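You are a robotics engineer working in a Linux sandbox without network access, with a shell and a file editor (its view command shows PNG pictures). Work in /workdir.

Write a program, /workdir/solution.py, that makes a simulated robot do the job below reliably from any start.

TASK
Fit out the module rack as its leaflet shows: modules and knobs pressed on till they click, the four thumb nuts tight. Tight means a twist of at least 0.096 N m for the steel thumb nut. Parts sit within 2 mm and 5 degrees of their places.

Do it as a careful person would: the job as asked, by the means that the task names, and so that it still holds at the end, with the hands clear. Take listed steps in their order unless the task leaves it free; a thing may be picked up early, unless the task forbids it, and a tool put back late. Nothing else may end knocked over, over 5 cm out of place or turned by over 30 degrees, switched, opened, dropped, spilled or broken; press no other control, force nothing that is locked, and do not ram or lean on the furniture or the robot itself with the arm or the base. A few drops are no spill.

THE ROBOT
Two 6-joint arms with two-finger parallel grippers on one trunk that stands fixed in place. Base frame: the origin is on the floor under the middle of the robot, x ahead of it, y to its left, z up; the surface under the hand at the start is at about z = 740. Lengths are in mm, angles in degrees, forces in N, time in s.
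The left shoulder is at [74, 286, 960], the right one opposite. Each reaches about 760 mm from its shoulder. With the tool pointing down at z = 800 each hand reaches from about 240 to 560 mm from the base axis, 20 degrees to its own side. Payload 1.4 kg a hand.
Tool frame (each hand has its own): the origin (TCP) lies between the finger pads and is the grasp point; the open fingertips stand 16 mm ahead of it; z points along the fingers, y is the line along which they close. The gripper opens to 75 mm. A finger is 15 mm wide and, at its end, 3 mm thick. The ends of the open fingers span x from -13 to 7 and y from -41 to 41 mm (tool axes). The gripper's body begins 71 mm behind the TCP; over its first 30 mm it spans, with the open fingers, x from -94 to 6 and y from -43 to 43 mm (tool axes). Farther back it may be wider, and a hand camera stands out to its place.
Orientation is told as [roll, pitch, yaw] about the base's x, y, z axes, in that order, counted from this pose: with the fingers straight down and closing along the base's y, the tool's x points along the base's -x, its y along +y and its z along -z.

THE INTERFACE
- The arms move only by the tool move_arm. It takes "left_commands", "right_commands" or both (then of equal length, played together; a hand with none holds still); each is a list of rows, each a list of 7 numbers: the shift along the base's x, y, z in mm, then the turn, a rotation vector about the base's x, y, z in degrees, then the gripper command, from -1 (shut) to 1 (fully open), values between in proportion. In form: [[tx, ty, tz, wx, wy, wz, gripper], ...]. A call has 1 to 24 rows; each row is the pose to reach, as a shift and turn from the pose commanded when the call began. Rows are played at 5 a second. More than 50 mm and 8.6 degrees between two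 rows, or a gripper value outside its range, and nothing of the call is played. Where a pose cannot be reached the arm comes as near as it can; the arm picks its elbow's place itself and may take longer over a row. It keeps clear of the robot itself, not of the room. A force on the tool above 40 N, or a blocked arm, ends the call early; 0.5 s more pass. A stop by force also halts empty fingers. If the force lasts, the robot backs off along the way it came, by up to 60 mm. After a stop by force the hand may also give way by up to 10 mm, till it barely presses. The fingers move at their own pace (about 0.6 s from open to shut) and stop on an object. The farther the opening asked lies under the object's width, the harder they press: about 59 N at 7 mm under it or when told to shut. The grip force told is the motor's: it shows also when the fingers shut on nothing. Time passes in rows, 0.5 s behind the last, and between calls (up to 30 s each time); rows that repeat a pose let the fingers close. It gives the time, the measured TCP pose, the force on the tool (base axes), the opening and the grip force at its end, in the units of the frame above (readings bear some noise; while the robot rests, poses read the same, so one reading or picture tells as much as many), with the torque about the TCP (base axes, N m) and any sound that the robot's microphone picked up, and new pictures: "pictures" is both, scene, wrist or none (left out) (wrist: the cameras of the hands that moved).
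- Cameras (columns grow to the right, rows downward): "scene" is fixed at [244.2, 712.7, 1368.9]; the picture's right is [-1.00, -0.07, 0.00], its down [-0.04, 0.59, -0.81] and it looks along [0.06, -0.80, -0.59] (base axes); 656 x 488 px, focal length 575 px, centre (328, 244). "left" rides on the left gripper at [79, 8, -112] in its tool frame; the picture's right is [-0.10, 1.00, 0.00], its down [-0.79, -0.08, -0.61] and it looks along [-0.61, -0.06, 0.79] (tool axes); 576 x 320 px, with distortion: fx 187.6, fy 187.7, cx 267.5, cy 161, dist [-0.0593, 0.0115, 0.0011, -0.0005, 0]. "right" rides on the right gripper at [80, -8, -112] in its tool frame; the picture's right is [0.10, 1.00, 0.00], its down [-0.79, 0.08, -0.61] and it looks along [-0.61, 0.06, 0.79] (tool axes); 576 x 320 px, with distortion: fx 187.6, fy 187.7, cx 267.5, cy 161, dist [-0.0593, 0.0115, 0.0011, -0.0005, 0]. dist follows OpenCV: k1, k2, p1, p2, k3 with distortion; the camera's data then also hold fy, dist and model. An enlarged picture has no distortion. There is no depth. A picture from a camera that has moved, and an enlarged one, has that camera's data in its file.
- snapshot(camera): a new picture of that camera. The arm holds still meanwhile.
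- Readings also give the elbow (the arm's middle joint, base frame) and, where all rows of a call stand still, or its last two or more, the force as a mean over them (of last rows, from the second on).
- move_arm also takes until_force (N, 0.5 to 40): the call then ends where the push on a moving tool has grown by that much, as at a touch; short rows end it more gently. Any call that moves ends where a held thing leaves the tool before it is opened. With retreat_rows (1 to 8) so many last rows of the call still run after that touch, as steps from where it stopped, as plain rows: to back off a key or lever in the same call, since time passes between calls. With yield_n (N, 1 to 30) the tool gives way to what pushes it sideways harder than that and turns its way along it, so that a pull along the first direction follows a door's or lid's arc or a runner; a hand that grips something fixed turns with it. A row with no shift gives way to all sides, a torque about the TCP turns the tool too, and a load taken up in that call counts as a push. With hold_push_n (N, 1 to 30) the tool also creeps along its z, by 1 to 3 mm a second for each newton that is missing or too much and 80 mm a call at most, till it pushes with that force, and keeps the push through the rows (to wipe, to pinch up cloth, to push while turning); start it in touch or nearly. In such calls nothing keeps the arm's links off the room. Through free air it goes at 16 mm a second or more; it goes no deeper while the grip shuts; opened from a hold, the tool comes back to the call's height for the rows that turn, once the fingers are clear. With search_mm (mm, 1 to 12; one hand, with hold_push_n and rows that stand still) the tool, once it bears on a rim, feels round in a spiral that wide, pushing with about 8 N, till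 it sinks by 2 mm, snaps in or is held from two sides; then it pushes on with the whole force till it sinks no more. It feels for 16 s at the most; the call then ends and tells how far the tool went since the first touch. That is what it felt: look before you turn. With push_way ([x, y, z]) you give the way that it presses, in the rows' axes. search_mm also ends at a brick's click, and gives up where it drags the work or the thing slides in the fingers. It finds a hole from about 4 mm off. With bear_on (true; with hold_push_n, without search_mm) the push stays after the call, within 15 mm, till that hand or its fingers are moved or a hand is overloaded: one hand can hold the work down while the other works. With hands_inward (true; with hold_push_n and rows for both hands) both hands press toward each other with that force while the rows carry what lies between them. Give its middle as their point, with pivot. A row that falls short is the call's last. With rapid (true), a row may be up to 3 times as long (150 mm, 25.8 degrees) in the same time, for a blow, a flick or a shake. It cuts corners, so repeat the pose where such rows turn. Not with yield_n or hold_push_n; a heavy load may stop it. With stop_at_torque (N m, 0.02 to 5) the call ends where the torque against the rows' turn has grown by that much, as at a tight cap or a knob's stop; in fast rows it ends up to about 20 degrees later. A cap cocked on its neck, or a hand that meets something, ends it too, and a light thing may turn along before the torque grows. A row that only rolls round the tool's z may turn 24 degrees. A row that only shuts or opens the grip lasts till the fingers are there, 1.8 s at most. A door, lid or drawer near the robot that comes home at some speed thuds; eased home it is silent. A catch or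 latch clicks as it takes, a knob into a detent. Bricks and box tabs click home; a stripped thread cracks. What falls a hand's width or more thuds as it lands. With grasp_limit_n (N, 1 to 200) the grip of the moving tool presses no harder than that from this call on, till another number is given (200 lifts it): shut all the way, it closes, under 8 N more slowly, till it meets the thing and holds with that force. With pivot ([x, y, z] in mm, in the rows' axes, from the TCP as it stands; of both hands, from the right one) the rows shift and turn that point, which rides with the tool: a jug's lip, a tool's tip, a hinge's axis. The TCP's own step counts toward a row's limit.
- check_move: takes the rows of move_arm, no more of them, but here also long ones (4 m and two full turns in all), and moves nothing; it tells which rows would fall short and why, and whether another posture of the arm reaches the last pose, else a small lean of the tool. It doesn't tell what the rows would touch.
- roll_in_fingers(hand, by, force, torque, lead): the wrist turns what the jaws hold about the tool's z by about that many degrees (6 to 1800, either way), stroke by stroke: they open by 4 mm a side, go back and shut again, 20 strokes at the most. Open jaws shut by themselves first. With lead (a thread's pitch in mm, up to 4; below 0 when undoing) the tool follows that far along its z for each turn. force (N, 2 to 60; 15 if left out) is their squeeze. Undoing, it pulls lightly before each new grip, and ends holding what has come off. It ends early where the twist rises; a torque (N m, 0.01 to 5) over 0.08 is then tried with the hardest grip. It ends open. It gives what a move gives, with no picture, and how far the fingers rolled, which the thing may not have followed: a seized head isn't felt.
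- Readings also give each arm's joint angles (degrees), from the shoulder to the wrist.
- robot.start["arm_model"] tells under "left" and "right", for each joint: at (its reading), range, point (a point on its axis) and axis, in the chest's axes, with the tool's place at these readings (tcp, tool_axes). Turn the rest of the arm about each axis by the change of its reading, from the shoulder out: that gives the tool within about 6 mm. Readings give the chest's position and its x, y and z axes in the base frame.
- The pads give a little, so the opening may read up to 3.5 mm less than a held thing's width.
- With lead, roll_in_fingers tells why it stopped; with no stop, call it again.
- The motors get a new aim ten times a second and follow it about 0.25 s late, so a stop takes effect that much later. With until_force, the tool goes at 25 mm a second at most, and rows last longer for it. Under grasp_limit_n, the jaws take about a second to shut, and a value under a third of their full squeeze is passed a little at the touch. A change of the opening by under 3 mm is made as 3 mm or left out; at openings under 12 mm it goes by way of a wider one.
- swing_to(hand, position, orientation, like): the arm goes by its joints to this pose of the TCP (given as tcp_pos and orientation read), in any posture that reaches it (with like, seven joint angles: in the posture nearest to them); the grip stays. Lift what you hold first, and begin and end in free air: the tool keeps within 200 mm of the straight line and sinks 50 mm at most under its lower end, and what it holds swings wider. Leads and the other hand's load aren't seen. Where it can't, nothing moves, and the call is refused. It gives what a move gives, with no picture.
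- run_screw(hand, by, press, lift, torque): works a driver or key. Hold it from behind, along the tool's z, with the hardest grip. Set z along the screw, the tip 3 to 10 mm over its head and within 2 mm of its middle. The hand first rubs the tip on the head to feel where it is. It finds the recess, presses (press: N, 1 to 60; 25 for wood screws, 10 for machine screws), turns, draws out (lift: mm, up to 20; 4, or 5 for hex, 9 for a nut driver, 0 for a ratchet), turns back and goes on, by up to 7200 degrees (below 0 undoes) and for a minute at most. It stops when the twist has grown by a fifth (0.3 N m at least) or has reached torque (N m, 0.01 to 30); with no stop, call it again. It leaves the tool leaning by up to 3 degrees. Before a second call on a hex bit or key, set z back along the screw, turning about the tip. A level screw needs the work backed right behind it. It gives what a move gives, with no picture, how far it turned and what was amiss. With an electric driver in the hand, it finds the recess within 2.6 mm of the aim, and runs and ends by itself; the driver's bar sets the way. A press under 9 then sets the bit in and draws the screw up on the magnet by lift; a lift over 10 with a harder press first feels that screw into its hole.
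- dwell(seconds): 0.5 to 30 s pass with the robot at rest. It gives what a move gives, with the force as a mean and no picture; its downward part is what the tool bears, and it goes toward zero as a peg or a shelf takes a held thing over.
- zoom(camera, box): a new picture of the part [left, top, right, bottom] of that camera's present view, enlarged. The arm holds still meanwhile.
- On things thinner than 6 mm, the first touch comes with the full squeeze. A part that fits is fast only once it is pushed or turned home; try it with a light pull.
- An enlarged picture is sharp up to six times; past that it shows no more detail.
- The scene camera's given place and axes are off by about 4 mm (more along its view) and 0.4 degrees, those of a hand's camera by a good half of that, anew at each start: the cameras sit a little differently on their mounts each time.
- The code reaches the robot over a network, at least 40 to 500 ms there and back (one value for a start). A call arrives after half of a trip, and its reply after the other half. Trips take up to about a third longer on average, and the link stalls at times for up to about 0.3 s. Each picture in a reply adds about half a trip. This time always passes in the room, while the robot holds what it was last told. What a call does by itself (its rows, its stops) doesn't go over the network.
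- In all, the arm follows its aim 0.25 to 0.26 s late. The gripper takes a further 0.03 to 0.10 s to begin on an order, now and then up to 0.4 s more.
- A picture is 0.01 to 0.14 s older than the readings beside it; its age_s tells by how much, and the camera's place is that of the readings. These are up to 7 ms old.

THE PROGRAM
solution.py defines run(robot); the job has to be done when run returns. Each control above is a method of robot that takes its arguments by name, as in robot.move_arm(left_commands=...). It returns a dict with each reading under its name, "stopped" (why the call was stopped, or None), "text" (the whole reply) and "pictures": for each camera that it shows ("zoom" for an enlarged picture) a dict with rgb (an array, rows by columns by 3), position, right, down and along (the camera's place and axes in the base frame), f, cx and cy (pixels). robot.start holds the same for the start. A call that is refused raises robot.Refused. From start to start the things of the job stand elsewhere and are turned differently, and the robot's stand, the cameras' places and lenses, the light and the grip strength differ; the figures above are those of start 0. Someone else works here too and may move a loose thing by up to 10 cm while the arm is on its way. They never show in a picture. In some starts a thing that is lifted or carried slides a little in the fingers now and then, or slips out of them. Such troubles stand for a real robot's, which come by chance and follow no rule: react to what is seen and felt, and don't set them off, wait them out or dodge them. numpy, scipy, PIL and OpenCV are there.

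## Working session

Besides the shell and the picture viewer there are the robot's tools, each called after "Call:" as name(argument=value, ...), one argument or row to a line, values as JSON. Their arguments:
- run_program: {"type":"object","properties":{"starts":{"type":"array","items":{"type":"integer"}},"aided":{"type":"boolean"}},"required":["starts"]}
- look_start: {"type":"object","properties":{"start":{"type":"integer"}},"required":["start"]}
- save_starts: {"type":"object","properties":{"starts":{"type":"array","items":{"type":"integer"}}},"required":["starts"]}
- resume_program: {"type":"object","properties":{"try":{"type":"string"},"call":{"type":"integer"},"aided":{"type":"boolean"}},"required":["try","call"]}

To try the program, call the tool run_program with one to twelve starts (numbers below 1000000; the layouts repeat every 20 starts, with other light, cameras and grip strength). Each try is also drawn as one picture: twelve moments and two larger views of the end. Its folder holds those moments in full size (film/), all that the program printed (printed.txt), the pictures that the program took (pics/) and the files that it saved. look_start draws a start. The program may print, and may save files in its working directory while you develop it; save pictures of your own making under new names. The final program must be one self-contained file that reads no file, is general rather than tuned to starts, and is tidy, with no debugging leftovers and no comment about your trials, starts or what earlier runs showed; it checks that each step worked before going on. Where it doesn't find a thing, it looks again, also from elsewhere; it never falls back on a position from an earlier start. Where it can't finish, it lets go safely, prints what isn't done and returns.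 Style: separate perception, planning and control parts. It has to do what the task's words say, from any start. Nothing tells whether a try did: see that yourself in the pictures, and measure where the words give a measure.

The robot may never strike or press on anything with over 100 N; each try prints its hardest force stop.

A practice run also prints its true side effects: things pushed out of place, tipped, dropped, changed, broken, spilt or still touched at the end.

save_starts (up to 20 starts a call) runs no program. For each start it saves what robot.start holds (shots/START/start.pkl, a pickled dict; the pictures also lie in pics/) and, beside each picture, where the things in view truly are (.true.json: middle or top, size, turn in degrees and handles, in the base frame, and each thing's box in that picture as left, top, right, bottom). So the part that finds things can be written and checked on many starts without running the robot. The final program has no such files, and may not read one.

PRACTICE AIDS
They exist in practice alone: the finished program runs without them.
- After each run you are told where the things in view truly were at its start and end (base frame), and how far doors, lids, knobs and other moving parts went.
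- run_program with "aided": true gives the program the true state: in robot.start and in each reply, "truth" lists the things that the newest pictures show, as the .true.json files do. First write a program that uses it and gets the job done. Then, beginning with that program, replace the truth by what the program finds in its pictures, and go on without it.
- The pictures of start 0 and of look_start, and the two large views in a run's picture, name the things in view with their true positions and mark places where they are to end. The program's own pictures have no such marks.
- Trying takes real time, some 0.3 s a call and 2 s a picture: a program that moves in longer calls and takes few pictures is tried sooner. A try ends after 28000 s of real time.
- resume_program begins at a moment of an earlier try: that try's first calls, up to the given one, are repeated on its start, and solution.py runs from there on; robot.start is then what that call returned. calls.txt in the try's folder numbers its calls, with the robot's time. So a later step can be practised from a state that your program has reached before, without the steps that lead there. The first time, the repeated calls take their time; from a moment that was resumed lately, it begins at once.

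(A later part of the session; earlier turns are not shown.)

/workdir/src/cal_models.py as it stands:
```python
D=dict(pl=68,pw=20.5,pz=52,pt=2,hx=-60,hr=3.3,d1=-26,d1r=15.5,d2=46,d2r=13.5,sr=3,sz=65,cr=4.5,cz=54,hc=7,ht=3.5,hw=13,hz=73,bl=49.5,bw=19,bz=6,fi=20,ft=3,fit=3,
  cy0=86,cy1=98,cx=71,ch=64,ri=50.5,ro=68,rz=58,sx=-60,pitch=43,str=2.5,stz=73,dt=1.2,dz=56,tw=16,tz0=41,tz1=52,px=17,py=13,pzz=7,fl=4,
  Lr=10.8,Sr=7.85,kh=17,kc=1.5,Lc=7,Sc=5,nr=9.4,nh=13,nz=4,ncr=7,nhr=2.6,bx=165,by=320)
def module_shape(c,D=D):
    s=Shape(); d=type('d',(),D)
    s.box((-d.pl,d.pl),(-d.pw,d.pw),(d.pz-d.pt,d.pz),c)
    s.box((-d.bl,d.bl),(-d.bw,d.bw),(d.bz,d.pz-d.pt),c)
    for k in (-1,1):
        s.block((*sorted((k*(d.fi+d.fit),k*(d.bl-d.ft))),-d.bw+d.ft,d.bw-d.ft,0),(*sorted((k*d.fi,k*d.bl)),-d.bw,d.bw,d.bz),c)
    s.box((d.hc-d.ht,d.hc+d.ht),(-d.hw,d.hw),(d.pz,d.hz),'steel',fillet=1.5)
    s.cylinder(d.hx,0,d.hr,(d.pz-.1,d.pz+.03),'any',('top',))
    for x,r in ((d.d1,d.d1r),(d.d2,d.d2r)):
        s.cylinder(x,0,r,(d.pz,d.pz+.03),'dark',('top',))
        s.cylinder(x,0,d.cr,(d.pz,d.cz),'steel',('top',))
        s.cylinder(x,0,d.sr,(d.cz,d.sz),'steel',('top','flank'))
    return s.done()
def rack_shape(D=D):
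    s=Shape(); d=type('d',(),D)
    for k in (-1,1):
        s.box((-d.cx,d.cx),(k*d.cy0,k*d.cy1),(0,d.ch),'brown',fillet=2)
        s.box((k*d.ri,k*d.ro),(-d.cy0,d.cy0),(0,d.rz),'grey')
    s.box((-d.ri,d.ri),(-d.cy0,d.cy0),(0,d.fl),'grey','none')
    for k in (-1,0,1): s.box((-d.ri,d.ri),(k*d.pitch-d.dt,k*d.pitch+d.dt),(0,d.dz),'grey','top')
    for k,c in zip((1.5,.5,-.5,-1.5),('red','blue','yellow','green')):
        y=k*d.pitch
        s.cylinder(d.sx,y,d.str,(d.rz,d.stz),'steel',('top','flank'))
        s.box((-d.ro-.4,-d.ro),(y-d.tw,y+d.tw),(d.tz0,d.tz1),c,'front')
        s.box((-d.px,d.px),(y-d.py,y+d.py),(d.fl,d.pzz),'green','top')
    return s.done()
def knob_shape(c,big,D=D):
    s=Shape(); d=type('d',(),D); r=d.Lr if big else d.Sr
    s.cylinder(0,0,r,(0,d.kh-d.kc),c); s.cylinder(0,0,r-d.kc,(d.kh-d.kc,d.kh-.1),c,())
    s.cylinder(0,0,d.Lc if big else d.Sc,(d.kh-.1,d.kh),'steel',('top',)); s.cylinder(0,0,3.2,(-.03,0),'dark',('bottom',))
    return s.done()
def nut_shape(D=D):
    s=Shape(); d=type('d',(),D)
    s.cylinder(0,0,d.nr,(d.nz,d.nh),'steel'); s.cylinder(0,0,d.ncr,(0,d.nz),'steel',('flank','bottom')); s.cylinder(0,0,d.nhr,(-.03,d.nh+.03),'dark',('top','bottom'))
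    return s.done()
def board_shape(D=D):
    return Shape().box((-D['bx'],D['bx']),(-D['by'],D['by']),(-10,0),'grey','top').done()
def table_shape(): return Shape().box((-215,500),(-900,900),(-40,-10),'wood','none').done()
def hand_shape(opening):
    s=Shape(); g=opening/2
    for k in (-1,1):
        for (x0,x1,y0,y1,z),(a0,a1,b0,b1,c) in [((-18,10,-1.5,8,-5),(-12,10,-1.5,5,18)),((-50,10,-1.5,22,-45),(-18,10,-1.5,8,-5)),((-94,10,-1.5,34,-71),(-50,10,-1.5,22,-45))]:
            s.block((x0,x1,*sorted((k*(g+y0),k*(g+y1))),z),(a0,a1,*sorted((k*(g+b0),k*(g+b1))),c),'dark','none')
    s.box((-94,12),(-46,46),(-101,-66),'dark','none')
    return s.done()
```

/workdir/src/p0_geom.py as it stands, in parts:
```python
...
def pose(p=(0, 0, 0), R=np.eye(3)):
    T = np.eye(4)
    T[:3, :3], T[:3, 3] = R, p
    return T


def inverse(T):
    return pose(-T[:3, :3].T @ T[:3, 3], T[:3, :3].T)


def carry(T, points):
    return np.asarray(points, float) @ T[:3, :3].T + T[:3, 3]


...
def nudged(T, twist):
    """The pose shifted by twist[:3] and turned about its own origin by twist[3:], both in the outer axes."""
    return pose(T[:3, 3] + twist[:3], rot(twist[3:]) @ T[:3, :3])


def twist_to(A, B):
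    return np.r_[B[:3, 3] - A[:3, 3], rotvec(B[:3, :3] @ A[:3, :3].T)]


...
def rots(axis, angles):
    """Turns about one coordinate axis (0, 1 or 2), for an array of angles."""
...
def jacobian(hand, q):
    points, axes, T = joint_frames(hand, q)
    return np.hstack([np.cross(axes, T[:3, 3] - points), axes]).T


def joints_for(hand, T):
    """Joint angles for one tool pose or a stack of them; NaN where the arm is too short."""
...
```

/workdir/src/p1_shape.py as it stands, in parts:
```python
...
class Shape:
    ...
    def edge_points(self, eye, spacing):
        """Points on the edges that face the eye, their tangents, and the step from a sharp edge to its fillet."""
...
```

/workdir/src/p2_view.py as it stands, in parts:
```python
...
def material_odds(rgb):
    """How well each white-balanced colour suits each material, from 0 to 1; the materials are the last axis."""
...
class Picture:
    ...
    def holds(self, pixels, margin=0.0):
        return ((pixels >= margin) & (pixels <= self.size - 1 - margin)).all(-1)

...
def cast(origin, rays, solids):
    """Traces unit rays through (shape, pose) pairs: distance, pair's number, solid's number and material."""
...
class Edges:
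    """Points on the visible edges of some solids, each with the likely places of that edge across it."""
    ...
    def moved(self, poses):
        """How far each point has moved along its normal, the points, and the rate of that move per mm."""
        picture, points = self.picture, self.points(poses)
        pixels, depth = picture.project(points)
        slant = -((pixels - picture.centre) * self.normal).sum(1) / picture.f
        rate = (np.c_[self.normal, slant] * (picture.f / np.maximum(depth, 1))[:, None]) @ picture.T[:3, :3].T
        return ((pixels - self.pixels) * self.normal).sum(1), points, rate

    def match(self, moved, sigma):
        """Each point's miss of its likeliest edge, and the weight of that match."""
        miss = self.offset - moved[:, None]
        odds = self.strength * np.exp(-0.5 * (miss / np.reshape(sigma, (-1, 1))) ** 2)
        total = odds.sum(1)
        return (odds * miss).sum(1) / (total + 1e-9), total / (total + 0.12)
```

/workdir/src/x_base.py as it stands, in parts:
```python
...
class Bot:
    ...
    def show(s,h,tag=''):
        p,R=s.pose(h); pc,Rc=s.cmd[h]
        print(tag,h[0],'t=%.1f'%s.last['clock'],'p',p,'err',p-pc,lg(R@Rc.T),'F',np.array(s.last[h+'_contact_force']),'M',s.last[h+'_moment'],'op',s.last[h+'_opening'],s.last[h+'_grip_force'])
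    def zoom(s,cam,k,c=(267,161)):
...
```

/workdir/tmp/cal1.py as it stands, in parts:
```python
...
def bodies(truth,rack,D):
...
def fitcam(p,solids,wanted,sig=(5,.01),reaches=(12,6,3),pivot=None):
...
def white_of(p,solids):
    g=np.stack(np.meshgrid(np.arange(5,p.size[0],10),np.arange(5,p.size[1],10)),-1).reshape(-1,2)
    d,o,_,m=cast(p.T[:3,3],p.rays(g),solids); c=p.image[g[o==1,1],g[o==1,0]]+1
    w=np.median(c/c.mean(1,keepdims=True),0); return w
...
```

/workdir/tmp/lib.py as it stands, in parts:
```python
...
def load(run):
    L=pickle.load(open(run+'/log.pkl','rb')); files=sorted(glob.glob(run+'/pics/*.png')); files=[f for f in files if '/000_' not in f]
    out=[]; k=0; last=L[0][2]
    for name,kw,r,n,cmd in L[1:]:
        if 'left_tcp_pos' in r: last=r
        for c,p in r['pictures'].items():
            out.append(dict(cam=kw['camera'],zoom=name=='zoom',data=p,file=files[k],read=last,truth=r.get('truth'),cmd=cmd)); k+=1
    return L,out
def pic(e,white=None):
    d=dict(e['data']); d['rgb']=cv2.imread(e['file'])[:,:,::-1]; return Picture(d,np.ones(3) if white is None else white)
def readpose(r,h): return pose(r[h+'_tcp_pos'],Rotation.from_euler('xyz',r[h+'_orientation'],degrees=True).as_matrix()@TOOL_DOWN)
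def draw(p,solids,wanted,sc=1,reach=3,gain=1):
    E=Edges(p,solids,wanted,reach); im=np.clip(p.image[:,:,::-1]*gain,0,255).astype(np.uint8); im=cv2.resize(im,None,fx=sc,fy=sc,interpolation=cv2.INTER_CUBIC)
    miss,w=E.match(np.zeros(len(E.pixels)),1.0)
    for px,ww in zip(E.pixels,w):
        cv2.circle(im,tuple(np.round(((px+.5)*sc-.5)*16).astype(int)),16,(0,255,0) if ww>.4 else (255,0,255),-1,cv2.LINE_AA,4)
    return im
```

View /workdir/tmp/a.png

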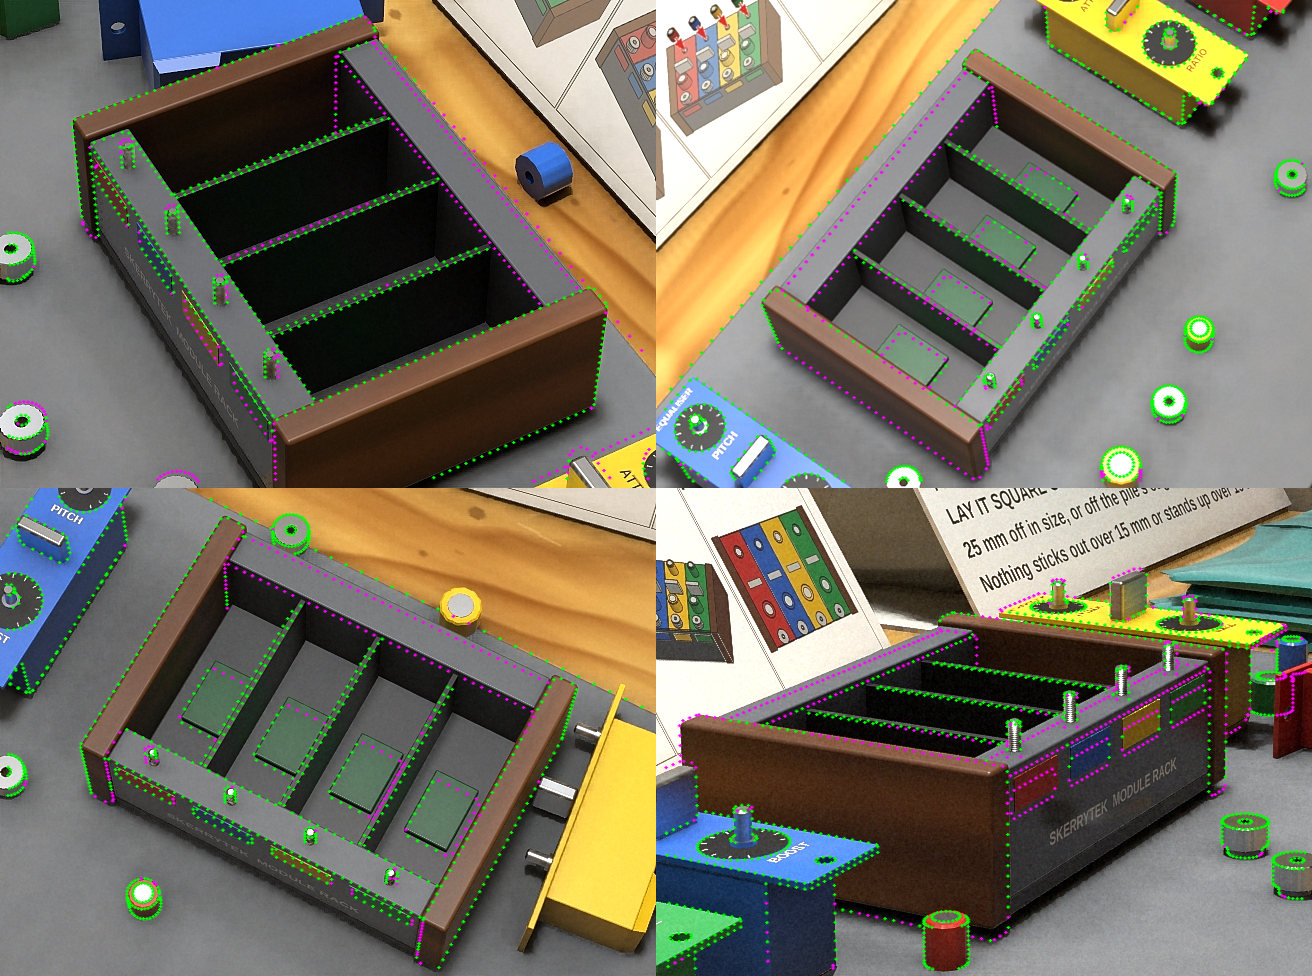

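```bash
cd /workdir; python3 - <<'E'
import re
s=open('src/cal_models.py').read()
s=s.replace("(0,d.ch),'brown'","(d.cb,d.ch),'brown'").replace("cy0=86,","cb=1,cy0=86,").replace("rz=58","rz=56").replace("dz=56","dz=54").replace("px=17","px=19").replace("ch=64","ch=63").replace("stz=73","stz=72")
s=s.replace("def module_shape","import os,json\nif os.path.exists('/workdir/tmp/D.json'): D.update(json.load(open('/workdir/tmp/D.json')))\ndef module_shape")
open('src/cal_models.py','w').write(s)
E
cat > tmp/cal2.py <<'E'
exec(open('/workdir/tmp/cal1.py').read().split("if __name__")[0])
def coarse(p,solids,span=8):
    g=np.stack(np.meshgrid(np.arange(3,p.size[0],7),np.arange(3,p.size[1],7)),-1).reshape(-1,2)
    rays=p.rays(g); d,o,_,m=cast(p.T[:3,3],rays,solids); k=(o>=0)&(o!=len(solids)-1)&(m!=MATERIAL['steel'])&(m!=0)
    loc=rays[k]@p.T[:3,:3]; m=m[k]
    lo=np.log(.2+material_odds(cv2.GaussianBlur(p.image,(0,0),1.5))); cnt=np.bincount(m,minlength=10); wt=1/np.sqrt(cnt[m])
    hand=(o==len(solids)-1).reshape(-1,len(np.arange(3,p.size[0],7))); hand=cv2.resize(hand.astype(np.uint8),tuple(p.size),interpolation=0)>0
    best=np.zeros(3)
    for sp,st in ((span,2),(1.4,.7)):
        a=np.arange(-sp,sp+.01,st)*DEG; G=best+np.stack(np.meshgrid(a,a,a),-1).reshape(-1,3)
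        Rs=Rotation.from_rotvec(G).as_matrix(); l=np.einsum('nj,gjk->gnk',loc,Rs)
        px=np.round(p.centre+p.f*l[...,:2]/l[...,2:]).astype(int); ok=p.holds(px); px=np.clip(px,0,p.size-1); ok&=~hand[px[...,1],px[...,0]]
        sc=(np.where(ok,lo[px[...,1],px[...,0],m],-.5)*wt).sum(1); best=G[sc.argmax()]
    p.T=pose(p.T[:3,3],p.T[:3,:3]@rot(best))
def lying(sh,c,yaw):
    for y in (yaw+90,yaw-90):
        for k in (1,-1):
            R=rots(2,y*DEG)@rots(0,k*88*DEG); yield pose(c-R@[0,0,36.5],R)
def fitbody(p,solids,k,reaches=(6,3),sig=(2,.03)):
    solids=list(solids); T0=solids[k][1]; W=np.diag([1/sig[0]**2]*3+[1/sig[1]**2]*3)
    for reach in reaches:
        E=Edges(p,solids,[k],reach)
        if len(E.pixels)<10: return 0,T0
        for s in np.geomspace(reach*.7,max(.7,reach/6),6):
            poses=[T for _,T in solids]; T=poses[k]
            m,P,rate=E.moved(poses); miss,w=E.match(m,s); w=w*E.trust/s**2*.2
            J=np.c_[rate,np.cross(P-T[:3,3],rate)]
            solids[k]=(solids[k][0],nudged(T,np.linalg.solve(J.T@(J*w[:,None])+W,J.T@(w*miss)-W@twist_to(T0,T))))
    m,P,rate=E.moved([T for _,T in solids]); miss,w=E.match(m,1.0)
    return (w*E.trust).sum()/E.trust.sum(),solids[k][1]
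if __name__=='__main__':
  data=[]
  for run,rack in [('runs/005_start7',[511,20,750]),('runs/005_start10',[561,-30,750]),('runs/005_start12',[511,-30,750]),('runs/005_start17',[461,-30,750]),('runs/006_start1',[461,20,750]),('runs/006_start17',[461,-30,750]),('runs/006_start21',[461,20,750])]:
    L,P=load(run); rack=np.array(rack,float)
    S0=bodies(L[0][2]['truth'],rack,D); S={k:v for k,v in S0.items() if v[1] is not None}
    solids=list(S.values()); wanted=[k for k,n in enumerate(S) if n!='table']
    p=pic(P[0]); w=white_of(p,solids); p=pic(P[0],w); fitcam(p,solids,wanted,reaches=(8,4,3)); T=p.T
    for n,v in S0.items():
        if v[1] is None:
            r=[fitbody(p,solids+[(v[0],Tl)],len(solids)) for Tl in lying(v[0],v[2],v[3])]
            print(n,v[3],[round(x[0],2) for x in r]); S[n]=(v[0],max(r,key=lambda x:x[0])[1])
    solids=list(S.values()); wanted=[k for k,n in enumerate(S) if n!='table']
    views=[]; W={}
    for e in P[1:]:
        if e['cam']=='scene':
            if '005' in run or e is P[1]: views.append(dict(e=e,w=w,T=T,cam='scene'))
            continue
        h=e['cam']; Tt=readpose(e['read'],h); hs=hand_shape(e['read'][h+'_opening'])
        if not e['zoom']:
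            p=pic(e); W[h]=W.get(h,[])+[white_of(p,solids)]; ww=np.median(W[h],0); p=pic(e,ww); ct=inverse(p.told)@Tt
            coarse(p,solids+[(hs,Tt)])
            for reach in ((8,5),(3,)): sc,H=fitcam(p,solids+[(hs,p.T@ct)],wanted,sig=(8,.05),reaches=reach)
            Tw=p.T; sc0=sc
        else:
            p=pic(e,ww); p.T=Tw; sc,H=fitcam(p,solids+[(hs,p.T@ct)],wanted,sig=(2,.01),reaches=(5,3))
            views.append(dict(e=e,w=ww,T=p.T,T1=Tw,cam=h,ct=ct,sc=sc,sc0=sc0))
            if '006_start17' in run: print(h[0],e['file'][-12:-9],'%.2f %.2f'%(sc0,sc),twist_to(Tt,p.T@ct)*[1,1,1,57.3,57.3,57.3],twist_to(Tw,p.T)*[1,1,1,57.3,57.3,57.3])
    data.append(dict(run=run,names=list(S),poses=[v[1] for v in S.values()],views=views))
  pickle.dump(data,open('tmp/cal.pkl','wb'))
E
time python3 tmp/cal2.py | cut -c1-150 | head -44
```

```text
red module 90.0 [np.float64(0.09), np.float64(0.68), np.float64(0.51), np.float64(0.08)]
blue module -106.0 [np.float64(0.18), np.float64(0.81), np.float64(0.8), np.float64(0.27)]
green module -91.0 [np.float64(0.23), np.float64(0.81), np.float64(0.79), np.float64(0.34)]
green module 92.0 [np.float64(0.15), np.float64(0.78), np.float64(0.68), np.float64(0.12)]
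red module 74.0 [np.float64(0.15), np.float64(0.77), np.float64(0.7), np.float64(0.12)]
yellow module -83.0 [np.float64(0.12), np.float64(0.79), np.float64(0.71), np.float64(0.12)]
green module 151.0 [np.float64(0.14), np.float64(0.81), np.float64(0.75), np.float64(0.23)]
red module 169.0 [np.float64(0.27), np.float64(0.54), np.float64(0.54), np.float64(0.3)]
red module 169.0 [np.float64(0.27), np.float64(0.54), np.float64(0.54), np.float64(0.3)]
l 010 0.69 0.68 [ 1.24  1.86 -6.95 -1.8   0.65 -2.67] [-0.78 -1.46 -2.05 -0.11 -0.13 -0.12]
l 013 0.72 0.72 [ 1.5  -0.83 -5.28 -0.38  1.04 -3.85] [ 0.22 -1.14  0.95  0.37  0.18  0.08]
l 017 0.71 0.71 [ 3.5   4.8  -4.98 -1.14  1.21 -3.11] [ 1.45  1.45 -0.35 -0.11  0.12 -0.08]
l 021 0.67 0.54 [-0.66  1.45 -2.   -2.33  1.63 -3.19] [ 0.85  1.69 -0.93 -0.48  0.25  0.16]
l 024 0.66 0.53 [ 0.47  3.6  -2.58 -2.19  1.97 -2.77] [ 0.86  1.62 -0.72 -0.43  0.31  0.12]
l 028 0.74 0.71 [ 2.02  3.22 -6.22 -1.12  1.95 -3.1 ] [-0.52 -0.3   0.37  0.03 -0.18 -0.04]
l 032 0.68 0.63 [ 0.69  1.69 -8.2   0.85  2.1  -4.34] [ 1.49  0.07 -0.1  -0.15  0.44 -0.01]
l 035 0.66 0.56 [ 2.    9.04 -8.86  2.55  2.85 -3.97] [ 0.95  0.42  0.55 -0.08  0.3  -0.06]
l 039 0.72 0.73 [ 1.38 -0.79 -5.08 -0.46  1.22 -3.85] [-0.03 -1.08  0.93  0.34  0.12  0.08]
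l 042 0.74 0.74 [ 1.35 -0.82 -5.12 -0.69  1.2  -3.84] [ 0.02 -1.04  0.85  0.32  0.11  0.1 ]
l 046 0.68 0.59 [  5.18   4.91 -10.08  -0.05   3.25  -3.88] [ 1.85 -1.37 -0.68  0.09  0.08 -0.42]
l 049 0.68 0.67 [ 1.88  6.41 -7.12  0.48  2.26 -4.02] [ 2.03  0.43 -0.44 -0.25  0.45  0.13]
l 053 0.63 0.57 [  3.61  11.11 -10.23   0.86   1.86  -3.83] [-1.09  1.55 -1.28 -0.52  0.06  0.12]
l 056 0.72 0.72 [ 2.77 -3.9  -6.34 -1.9   0.94 -3.19] [ 0.61 -2.88 -1.79  0.12  0.06 -0.12]
l 060 0.72 0.73 [ 3.44 -2.17 -6.7  -1.93  0.95 -2.87] [ 1.03 -2.99 -1.37  0.18  0.09 -0.18]
l 063 0.69 0.64 [ 0.05  9.39 -8.1   0.89  1.82 -4.04] [ 0.45  0.85 -1.6  -0.23 -0.17 -0.06]
l 067 0.74 0.65 [-3.19  5.02 -2.87 -0.87  1.14 -3.53] [-0.34  0.26 -0.83  0.   -0.11 -0.05]
l 071 0.69 0.58 [ 4.18  6.99 -9.39  2.25  1.68 -3.89] [ 2.11 -0.84  1.23  0.19  0.76  0.03]
l 074 0.74 0.72 [ 3.67 -2.59 -6.23 -0.85  1.54 -3.79] [ 2.48 -2.58 -2.28  0.06  0.51 -0.15]
l 078 0.73 0.73 [ 2.44 -0.44 -8.18 -1.29  0.93 -3.08] [-2.16 -1.81 -3.17 -0.14 -0.27  0.14]
l 082 0.66 0.58 [-2.72  8.3  -6.79 -0.05  2.18 -3.85] [-0.94  1.68 -1.81 -0.27 -0.3  -0.14]
l 086 0.70 0.69 [ 2.12 -1.84 -7.12 -2.    1.16 -3.07] [ 0.41  1.89 -1.41 -0.18 -0.   -0.04]
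l 089 0.68 0.57 [ 7.33 10.22 -8.19  1.33  1.8  -4.08] [ 2.76  0.56  1.22 -0.15  0.83 -0.05]
l 093 0.72 0.73 [ 3.15 -5.39 -4.25 -2.29  0.84 -2.9 ] [ 0.42 -2.05 -1.66  0.12  0.28  0.03]
l 096 0.73 0.71 [ 3.81 -2.93 -3.09 -2.28  0.87 -2.5 ] [ 0.23 -1.49 -1.42  0.1   0.3   0.08]
l 100 0.74 0.60 [-3.42  6.85 -8.06  0.18  1.79 -4.06] [-1.09  1.37 -2.36 -0.3  -0.47 -0.11]
l 103 0.69 0.69 [ 5.61  5.34 -8.63 -0.17  3.66 -3.12] [ 1.38  1.02 -3.56 -0.38  0.61  0.29]
l 110 0.72 0.79 [-2.41  1.28 -2.63 -1.14  1.81 -3.64] [-0.76 -0.98 -1.13  0.24 -0.24  0.02]
l 116 0.76 0.72 [ 1.07  2.25 -4.1  -1.1   2.67 -3.23] [-0.03 -0.76  0.22  0.1   0.13  0.14]
l 121 0.76 0.71 [ 1.44  0.69 -5.6  -1.01  2.84 -3.29] [ 1.41 -0.83 -0.5   0.09  0.31 -0.05]
l 127 0.69 0.78 [-3.93 -0.22 -1.9  -1.37  2.02 -3.82] [-2.25  1.64  1.01 -0.34 -0.34 -0.05]
l 132 0.68 0.56 [-0.12  3.53 -8.74  1.97  2.34 -3.86] [ 0.77 -0.09  0.5   0.02  0.17 -0.03]
r 140 0.74 0.60 [-5.62  1.98 -4.42  0.19 -6.28  1.39] [ 0.53 -1.29 -0.72  0.15 -0.04 -0.25]
r 143 0.68 0.73 [-0.19  8.42  2.7   1.01 -5.75  0.77] [ 0.11 -0.2  -4.82  0.48  0.57 -0.21]
r 147 0.65 0.57 [-4.48 14.26  5.64  1.94 -5.45  1.25] [-0.38 -0.08 -1.28  0.05 -0.23  0.01]
real	1m23.969s
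user	2m4.622s
sys	0m2.976s
```

```bash
cd /workdir; cat > tmp/cal3.py <<'E'
exec(open('/workdir/tmp/cal2.py').read().split("if __name__")[0])
from scipy.spatial import cKDTree
data=pickle.load(open('tmp/cal.pkl','rb'))
def mk(n,D):
    if n=='rack': return rack_shape(D)
    if n=='board': return board_shape(D)
    if n=='table': return table_shape()
    if n.endswith('module'): return module_shape(n.split()[0],D)
    if n.endswith('knob'): return knob_shape(n.split()[1],n[0]=='l',D)
    return nut_shape(D)
keys=[k for k in D if k not in('fl',)]; D0=dict(D)
def kind(n): return n if n in('rack','board','table') else 'red module' if 'module' in n else n[:5]+' red knob' if 'knob' in n else 'nut'
for r in data:
    r['p0']=[T.copy() for T in r['poses']]
    r['views']=[v for i,v in enumerate(r['views']) if v['cam']=='scene' or ('17' in r['run'] and i%2==0) or i%5==0]
    for v in r['views']: v['p']=pic(v['e'],v['w']); v['T0']=v['T'].copy()
for it,(reach,s) in enumerate([(7,3),(6,2),(4,1.5),(3,1),(3,.8),(3,.7),(3,.7)]):
    base={k:mk(k,D) for k in set(kind(n) for r in data for n in r['names'])}
    pert={}
    for k in base:
        pert[k]=[]
        for j,key in enumerate(keys):
            sh=mk(k,{**D,key:D[key]+1e-4})
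            if not(np.array_equal(sh.lines,base[k].lines) and sh.rings==base[k].rings and sh.flanks==base[k].flanks): pert[k].append((j,sh))
    HD=np.eye(len(keys))/3**2; bD=np.array([(D0[k]-D[k])/3**2 for k in keys]); keep=[]; tot=[]
    for r in data:
        nb=len(r['names']); wr=[v for v in r['views'] if v['cam']!='scene']; N=len(keys)+6*nb+6+6*len(wr); H=np.zeros((N,N)); b=np.zeros(N); o=len(keys)
        solids=[(mk(n,D),T) for n,T in zip(r['names'],r['poses'])]; wanted=[k for k,n in enumerate(r['names']) if n!='table']
        for k,n in enumerate(r['names']):
            up=r['p0'][k][2,2]>.9
            sg=np.array([.3,.3,.02,1e-5,1e-5,1e-3] if up else [1,1,1,.02,.02,.02]); 
            if n in('rack','board'): sg[:3]=[.1,.1,.02]
            i=slice(o+6*k,o+6*k+6); H[i,i]+=np.diag(sg**-2.); b[i]-=twist_to(r['p0'][k],r['poses'][k])/sg**2
        for v in r['views']:
            c=o+6*nb+(0 if v['cam']=='scene' else 6+6*[id(x) for x in wr].index(id(v))); v['c']=c
            H[c:c+6,c:c+6]+=np.diag([1e-3]*3+[100]*3)
            p=v['p']; p.T=v['T']; so=solids+([] if v['cam']=='scene' else [(hand_shape(v['e']['read'][v['cam']+'_opening']),p.T@v['ct'])])
            E=Edges(p,so,wanted,reach); m,P,rate=E.moved([T for _,T in so]); miss,w=E.match(m,s); tot.append(((w*E.trust).sum()/E.trust.sum()))
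            w=w*E.trust/(s**2*(E.range/p.f)**0+ (0.1*p.f/E.range)**2)*.2
            J=np.zeros((len(P),N)); J[:,c:c+6]=-np.c_[rate,np.cross(P-p.T[:3,3],rate)]
            for k in np.unique(E.owner):
                i=np.flatnonzero(E.owner==k); sh,T=solids[k]; J[i,o+6*k:o+6*k+6]=np.c_[rate[i],np.cross(P[i]-T[:3,3],rate[i])]
                eye=carry(inverse(T),p.T[:3,3]); span=max(np.linalg.norm(carry(T,sh.middle)-p.T[:3,3]),.8*sh.radius); sp=np.clip(9*span/p.f,sh.radius/40,sh.radius/6)
                a,_,st=sh.edge_points(eye,sp); a=a+st; idx=cKDTree(a).query(E.local[i])[1]
                for j,s2 in pert[kind(r['names'][k])]:
                    a2,_,st=s2.edge_points(eye,sp)
                    if len(a2)==len(a): J[i,j]=(((a2+st-a)[idx]/1e-4@T[:3,:3].T)*rate[i]).sum(1)
            H+=J.T@(J*w[:,None]); b+=J.T@(w*miss)
        Hi=np.linalg.inv(H[o:,o:]); HD+=H[:o,:o]-H[:o,o:]@Hi@H[o:,:o]; bD+=b[:o]-H[:o,o:]@Hi@b[o:]; keep.append((Hi,H[o:,:o],b[o:]))
    dD=np.linalg.solve(HD,bD)
    for k,d in zip(keys,dD): D[k]+=d
    for r,(Hi,Hc,b) in zip(data,keep):
        x=np.r_[dD,Hi@(b-Hc@dD)]; o=len(keys)
        r['poses']=[nudged(T,x[o+6*k:o+6*k+6]) for k,T in enumerate(r['poses'])]
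        for v in r['views']: v['T']=nudged(v['T'],x[v['c']:v['c']+6])
    print(it,np.mean(tot),np.abs(dD).max())
sd=np.sqrt(np.diag(np.linalg.inv(HD)))
print(' '.join('%s=%.2f(%.2f)'%(k,D[k],s) for k,s in zip(keys,sd)))
json.dump(D,open('tmp/D.json','w'))
for r in data:
    print([ (n[:6],twist_to(a,b)[:3].round(1).tolist()) for n,a,b in zip(r['names'],r['p0'],r['poses']) if n in('rack','board') or 'module' in n and a[2,2]>.9])
ims=[]
for r,i in ((data[0],1),(data[3],1),(data[0],2),(data[3],3)):
    v=r['views'][i]; v['p'].T=v['T']; solids=[(mk(n,D),T) for n,T in zip(r['names'],r['poses'])]
    ims.append(draw(v['p'],solids,[k for k,n in enumerate(r['names']) if n!='table'],gain=1.5))
cv2.imwrite('tmp/a.png',np.vstack([np.hstack(ims[:2]),np.hstack(ims[2:])]))
E
rm -f tmp/a.png; export OPENBLAS_NUM_THREADS=1; time python3 tmp/cal3.py
```

```text
Traceback (most recent call last):
  File "/workdir/tmp/cal3.py", line 1, in <module>
    exec(open('/workdir/tmp/cal2.py').read().split("if __name__")[0])
    ~~~~^^^^^^^^^^^^^^^^^^^^^^^^^^^^^^^^^^^^^^^^^^^^^^^^^^^^^^^^^^^^^
  File "<string>", line 1
    exec(open('/workdir/tmp/cal1.py').read().split("
                                                   ^
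SyntaxError: unterminated string literal (detected at line 1)

real	0m0.026s
user	0m0.025s
sys	0m0.000s
```

View /workdir/tmp/a.png

```text
The path /workdir/tmp/a.png does not exist. Please provide a valid path.
```

```bash
cd /workdir; sed -i '1s/.*/exec(open("\/workdir\/tmp\/cal2.py").read().rsplit("if __name__",1)[0])/' tmp/cal3.py; export OPENBLAS_NUM_THREADS=1; time python3 tmp/cal3.py
```

```text
0 0.7562304331046122 5.115744117780759
1 0.7533581078878538 2.4578722528610792
2 0.7419682839041954 1.0608000071270796
3 0.707718024008773 0.5431426745128675
4 0.6812601064302105 0.4134037031626255
5 0.6648752038360481 0.2642559198330785
6 0.6683190701706025 0.262856591381495
pl=67.80(0.04) pw=20.05(0.02) pz=52.95(0.04) pt=2.84(0.04) hx=-60.04(0.06) hr=3.35(0.04) d1=-25.87(0.03) d1r=15.43(0.02) d2=46.09(0.04) d2r=13.44(0.03) sr=3.01(0.02) sz=64.94(0.06) cr=4.60(0.03) cz=54.74(0.06) hc=7.04(0.04) ht=3.78(0.04) hw=12.85(0.05) hz=72.78(0.07) bl=49.72(0.03) bw=18.58(0.03) bz=6.16(0.06) fi=18.78(0.15) ft=1.76(0.05) fit=2.19(0.21) cb=4.90(0.09) cy0=83.91(0.04) cy1=97.98(0.04) cx=70.83(0.04) ch=65.32(0.06) ri=50.90(0.04) ro=68.73(0.04) rz=61.90(0.06) sx=-59.98(0.05) pitch=42.14(0.02) str=1.61(0.03) stz=74.14(0.08) dt=1.54(0.03) dz=57.88(0.06) tw=16.24(0.06) tz0=43.93(0.09) tz1=57.92(0.08) px=17.96(0.13) py=11.72(0.07) pzz=16.62(0.18) Lr=10.57(0.03) Sr=7.73(0.03) kh=17.34(0.06) kc=1.23(0.08) Lc=6.51(0.05) Sc=4.78(0.04) nr=9.14(0.02) nh=12.69(0.07) nz=3.49(0.09) ncr=6.62(0.09) nhr=2.49(0.05) bx=164.14(0.07) by=319.08(0.12)
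[('rack', [0.0, -0.0, 0.0]), ('board', [0.0, -0.0, -0.0]), ('yellow', [-0.1, 0.1, -0.0])]
[('rack', [0.0, -0.1, 0.0]), ('board', [0.0, 0.0, 0.0]), ('red mo', [-0.1, 0.1, -0.0]), ('blue m', [-0.1, -0.1, -0.0]), ('yellow', [-0.1, 0.0, -0.0])]
[('rack', [0.0, 0.0, 0.0]), ('board', [0.0, 0.1, 0.0]), ('blue m', [-0.0, -0.1, 0.0])]
[('rack', [0.0, 0.1, -0.0]), ('board', [0.0, 0.0, -0.0]), ('blue m', [-0.0, -0.1, 0.0]), ('yellow', [0.0, -0.2, 0.0]), ('green ', [-0.1, -0.1, -0.0])]
[('rack', [0.0, -0.0, 0.0]), ('board', [-0.0, 0.0, -0.0]), ('red mo', [-0.1, -0.1, 0.0]), ('blue m', [-0.1, -0.0, 0.0]), ('yellow', [-0.0, -0.1, 0.0]), ('green ', [-0.1, 0.0, -0.0])]
[('rack', [0.0, 0.0, 0.0]), ('board', [-0.0, 0.0, -0.0]), ('blue m', [0.0, -0.0, 0.0]), ('yellow', [-0.0, -0.1, 0.0]), ('green ', [-0.1, 0.0, 0.0])]
[('rack', [0.0, -0.0, 0.0]), ('board', [-0.0, 0.0, -0.0]), ('red mo', [-0.0, -0.0, 0.0]), ('blue m', [-0.0, -0.0, 0.0]), ('yellow', [-0.0, -0.1, 0.0]), ('green ', [-0.1, 0.0, -0.0])]
real	2m12.204s
user	2m11.376s
sys	0m0.764s
```

View /workdir/tmp/a.png

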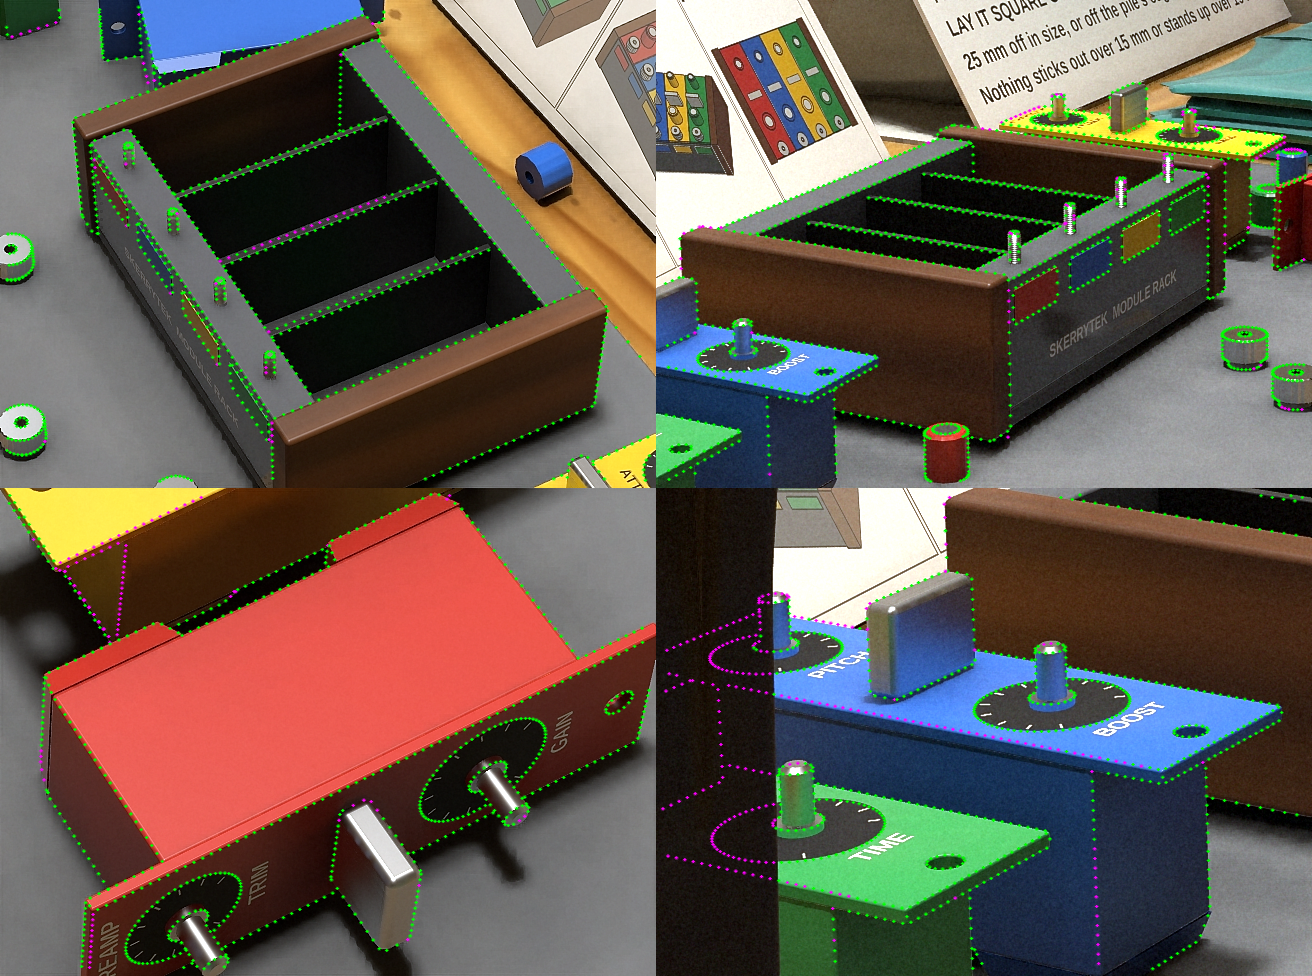

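```bash
cd /workdir; python3 - <<'E'
import json
D=json.load(open('tmp/D.json'))
D.update(pl=67.8,pw=20.1,pz=53,pt=2.9,hx=-60,hr=3.35,d1=-26,d1r=15.45,d2=46,d2r=13.45,sr=3,sz=65.3,cr=4.6,cz=54.8,hc=7,ht=3.9,hw=12.9,hz=72.9,bl=49.75,bw=18.6,bz=6.1,fi=19,ft=1.8,fit=2,cb=4.8,cy0=84,cy1=98,cx=70.9,ch=65.4,ri=50.9,ro=68.8,rz=62,sx=-60,pitch=42,str=2.2,stz=74,dt=1.5,dz=58,tw=16.1,tz0=44,tz1=58,px=18,py=11.8,pzz=16.8,fl=10,Lr=10.6,Sr=7.75,kh=17.3,kc=1.25,Lc=6.5,Sc=4.8,nr=9.15,nh=12.8,nz=3.6,ncr=6.6,nhr=2.5,bx=164.4,by=319.3)
json.dump(D,open('tmp/D.json','w'))
E
cat > tmp/cal4.py <<'E'
exec(open("/workdir/tmp/cal2.py").read().rsplit("if __name__",1)[0])
exec('def mk'+open('tmp/cal3.py').read().split('def mk')[1].split('keys=')[0])
data=pickle.load(open('tmp/cal.pkl','rb')); out=[]
for r in data[4:]:
    solids=[(mk(n,D),T) for n,T in zip(r['names'],r['poses'])]; wanted=[k for k,n in enumerate(r['names']) if n!='table']
    L,P=load(r['run']); files=[e['file'] for e in P]
    for v in r['views']:
        if v['cam']=='scene': continue
        h=v['cam']; e1=P[files.index(v['e']['file'])-1]; ps=[pic(e1,v['w']),pic(v['e'],v['w'])]; T=v['T1']; hs=hand_shape(v['e']['read'][h+'_opening'])
        for reach in (5,3,3):
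            Es=[]
            for p in ps: p.T=T; Es.append(Edges(p,solids+[(hs,T@v['ct'])],wanted,reach))
            for s in np.geomspace(reach*.5,.7,5):
                H=np.diag([1e-2]*3+[100.]*3); b=np.zeros(6); sc=[]
                for p,E in zip(ps,Es):
                    p.T=T; m,Pt,rate=E.moved([x for _,x in solids]+[np.eye(4)]); miss,w=E.match(m,s); sc.append((w*E.trust).sum()/E.trust.sum()); w=w*E.trust/(s**2+(.15*p.f/E.range)**2)*.2
                    J=-np.c_[rate,np.cross(Pt-T[:3,3],rate)]; H+=J.T@(J*w[:,None]); b+=J.T@(w*miss)
                T=nudged(T,np.linalg.solve(H,b))
        Tr=readpose(v['e']['read'],h); q=joints_for(h,Tr); qc=joints_for(h,pose(*v['e']['cmd'][h]))
        out.append(dict(run=r['run'],h=h,Tr=Tr,Tt=T@v['ct'],Tc=T,H=H,sc=sc,q=q,qc=qc,ct=v['ct'],F=v['e']['read'][h+'_contact_force']))
pickle.dump(out,open('tmp/cal4.pkl','wb'))
for o in out[:24]: print(o['h'][0],np.array(o['sc']),(o['q']/DEG).round(),twist_to(o['Tr'],o['Tt'])*[1,1,1,57.3,57.3,57.3],np.linalg.solve(jacobian(o['h'],o['q']),twist_to(o['Tr'],o['Tt']))/DEG)
print(np.sqrt(np.diag(np.linalg.inv(out[3]['H'])))*[1,1,1,57,57,57])
E
export OPENBLAS_NUM_THREADS=1; time python3 tmp/cal4.py
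```

```text
l [0.69 0.64] [-20.  48. -34.  81.  -7. -50.] [ 0.87 -1.72  3.36  2.26 -1.05 -1.95] [-1.2   0.78 -2.7   1.79  2.54  0.52]
l [0.66 0.72] [-19.  29.   1.  51. -36.  73.] [ 0.61  3.46  0.14  2.3  -1.16 -1.23] [-0.48 -0.07 -0.61  1.2   2.4   1.43]
l [0.65 0.68] [-44.  43. -34.  73.  10. -54.] [-2.07 -2.19  3.61  2.37 -1.62 -1.37] [-1.43  0.84 -2.35  1.95  2.81  0.33]
l [0.64 0.7 ] [-12.  12.  16.  45. -22.  49.] [-2.17  2.79  2.81  2.51 -0.74 -1.03] [-0.82 -0.75 -0.08  1.02  2.42  1.07]
l [0.66 0.67] [-10.  12.  17.  46. -21.  51.] [-1.82  2.45  3.73  2.39 -0.73 -1.18] [-0.83 -0.78 -0.2   1.08  2.31  1.07]
l [0.63 0.69] [-12.  17.  12.  74. -12. -42.] [ 1.09 -0.6   3.28  2.12 -1.24 -2.18] [-1.54 -0.25 -1.3   0.79  2.4   0.15]
l [0.61 0.66] [-43.  48. -30.  64.  29. -74.] [-2.62 -5.28  4.    2.6  -1.12 -1.29] [-1.58  1.34 -2.91  2.48  2.68  0.09]
l [0.7  0.75] [-29.  47. -31.  77. -15.  99.] [ 3.27  0.86  4.24  2.03 -1.22 -2.03] [-0.6   0.73 -2.25  1.77  2.44  1.36]
l [0.61 0.66] [-37.   8.  34.  20.  21. -35.] [-2.96 -1.23  3.81  2.64 -1.09 -0.55] [-1.88 -0.16 -0.59  1.44  3.07  0.06]
l [0.6  0.66] [-36.   9.  34.  21.  20. -35.] [-3.74 -2.84  4.3   2.59 -1.17 -0.8 ] [-2.17 -0.27 -0.55  1.41  3.1  -0.02]
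l [0.65 0.73] [-38.  50. -40.  65. -10.  35.] [ 0.14  3.39  3.52  2.32 -1.68 -0.91] [-0.66 -0.36 -0.23  0.87  2.7   1.02]
l [0.64 0.71] [-48.  29.   5.  58.   0.  43.] [ 3.18  1.71  6.31  1.72 -1.81 -1.7 ] [-0.71 -0.31 -0.72  1.1   2.51  0.95]
l [0.59 0.71] [-37.   3.  28.  48.  11. -44.] [-2.3  -2.58  4.4   2.43 -1.44 -1.55] [-2.35 -0.08 -0.97  1.4   2.91 -0.28]
l [0.62 0.7 ] [-39.  22.  -2.  58.  -1.   8.] [-1.15  1.89  4.91  2.25 -1.82 -1.16] [-1.21 -0.61 -0.25  0.85  2.85  0.52]
l [0.62 0.69] [-40.  24.  -2.  60.  -0.   7.] [-0.58  1.27  5.3   2.13 -1.8  -1.36] [-1.21 -0.47 -0.5   0.97  2.74  0.52]
l [0.68 0.65] [-47.  43. -19.  73.   8.  50.] [ 3.01 -1.3   7.64  1.64 -1.79 -1.8 ] [-0.88  0.04 -1.29  1.14  2.52  0.66]
l [0.59 0.7 ] [-47.  29.  -8.  73.  23. -99.] [ 0.77 -5.61  3.82  2.23 -1.44 -1.71] [-1.6   1.5  -2.85  2.04  2.57 -0.08]
l [0.6  0.63] [ -9. -13.  44.  39. -21.  44.] [-2.41  3.94  2.93  2.47 -0.89 -0.89] [-0.92 -1.29 -0.    1.14  2.44  0.92]
l [0.7 0.7] [-32.  38. -33.  68.   7. -24.] [-3.39 -1.38  4.26  2.55 -1.04 -1.01] [-1.37  0.12 -1.19  1.49  2.7   0.46]
l [0.67 0.69] [-31.  39. -31.  66.   7. -26.] [-4.42 -3.2   4.41  2.66 -1.1  -1.28] [-1.67  0.01 -1.07  1.43  2.84  0.41]
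l [0.62 0.64] [ -7. -11.  54.  20. -29.  44.] [-1.91  3.74  0.88  2.4  -0.81 -0.49] [-0.76 -1.22  0.18  1.04  2.33  1.03]
l [0.72 0.71] [-24.  33. -22.  70.   8. -45.] [-1.84 -2.28  4.82  2.44 -0.6  -1.32] [-1.39  0.41 -1.83  1.81  2.45  0.33]
l [0.63 0.66] [-12.  13.  23.  61. -36.  99.] [ 2.39  4.64  1.38  2.03 -1.17 -1.96] [-0.29  0.08 -1.07  1.32  2.4   1.75]
l [0.63 0.68] [-19.   3.  27.  54. -36.  79.] [ 2.6   6.56  1.03  2.13 -1.37 -1.15] [ 0.07 -0.11 -0.77  1.39  2.32  1.83]
[0.38 0.2  0.37 0.06 0.07 0.04]
real	0m39.778s
user	0m39.254s
sys	0m0.660s
```

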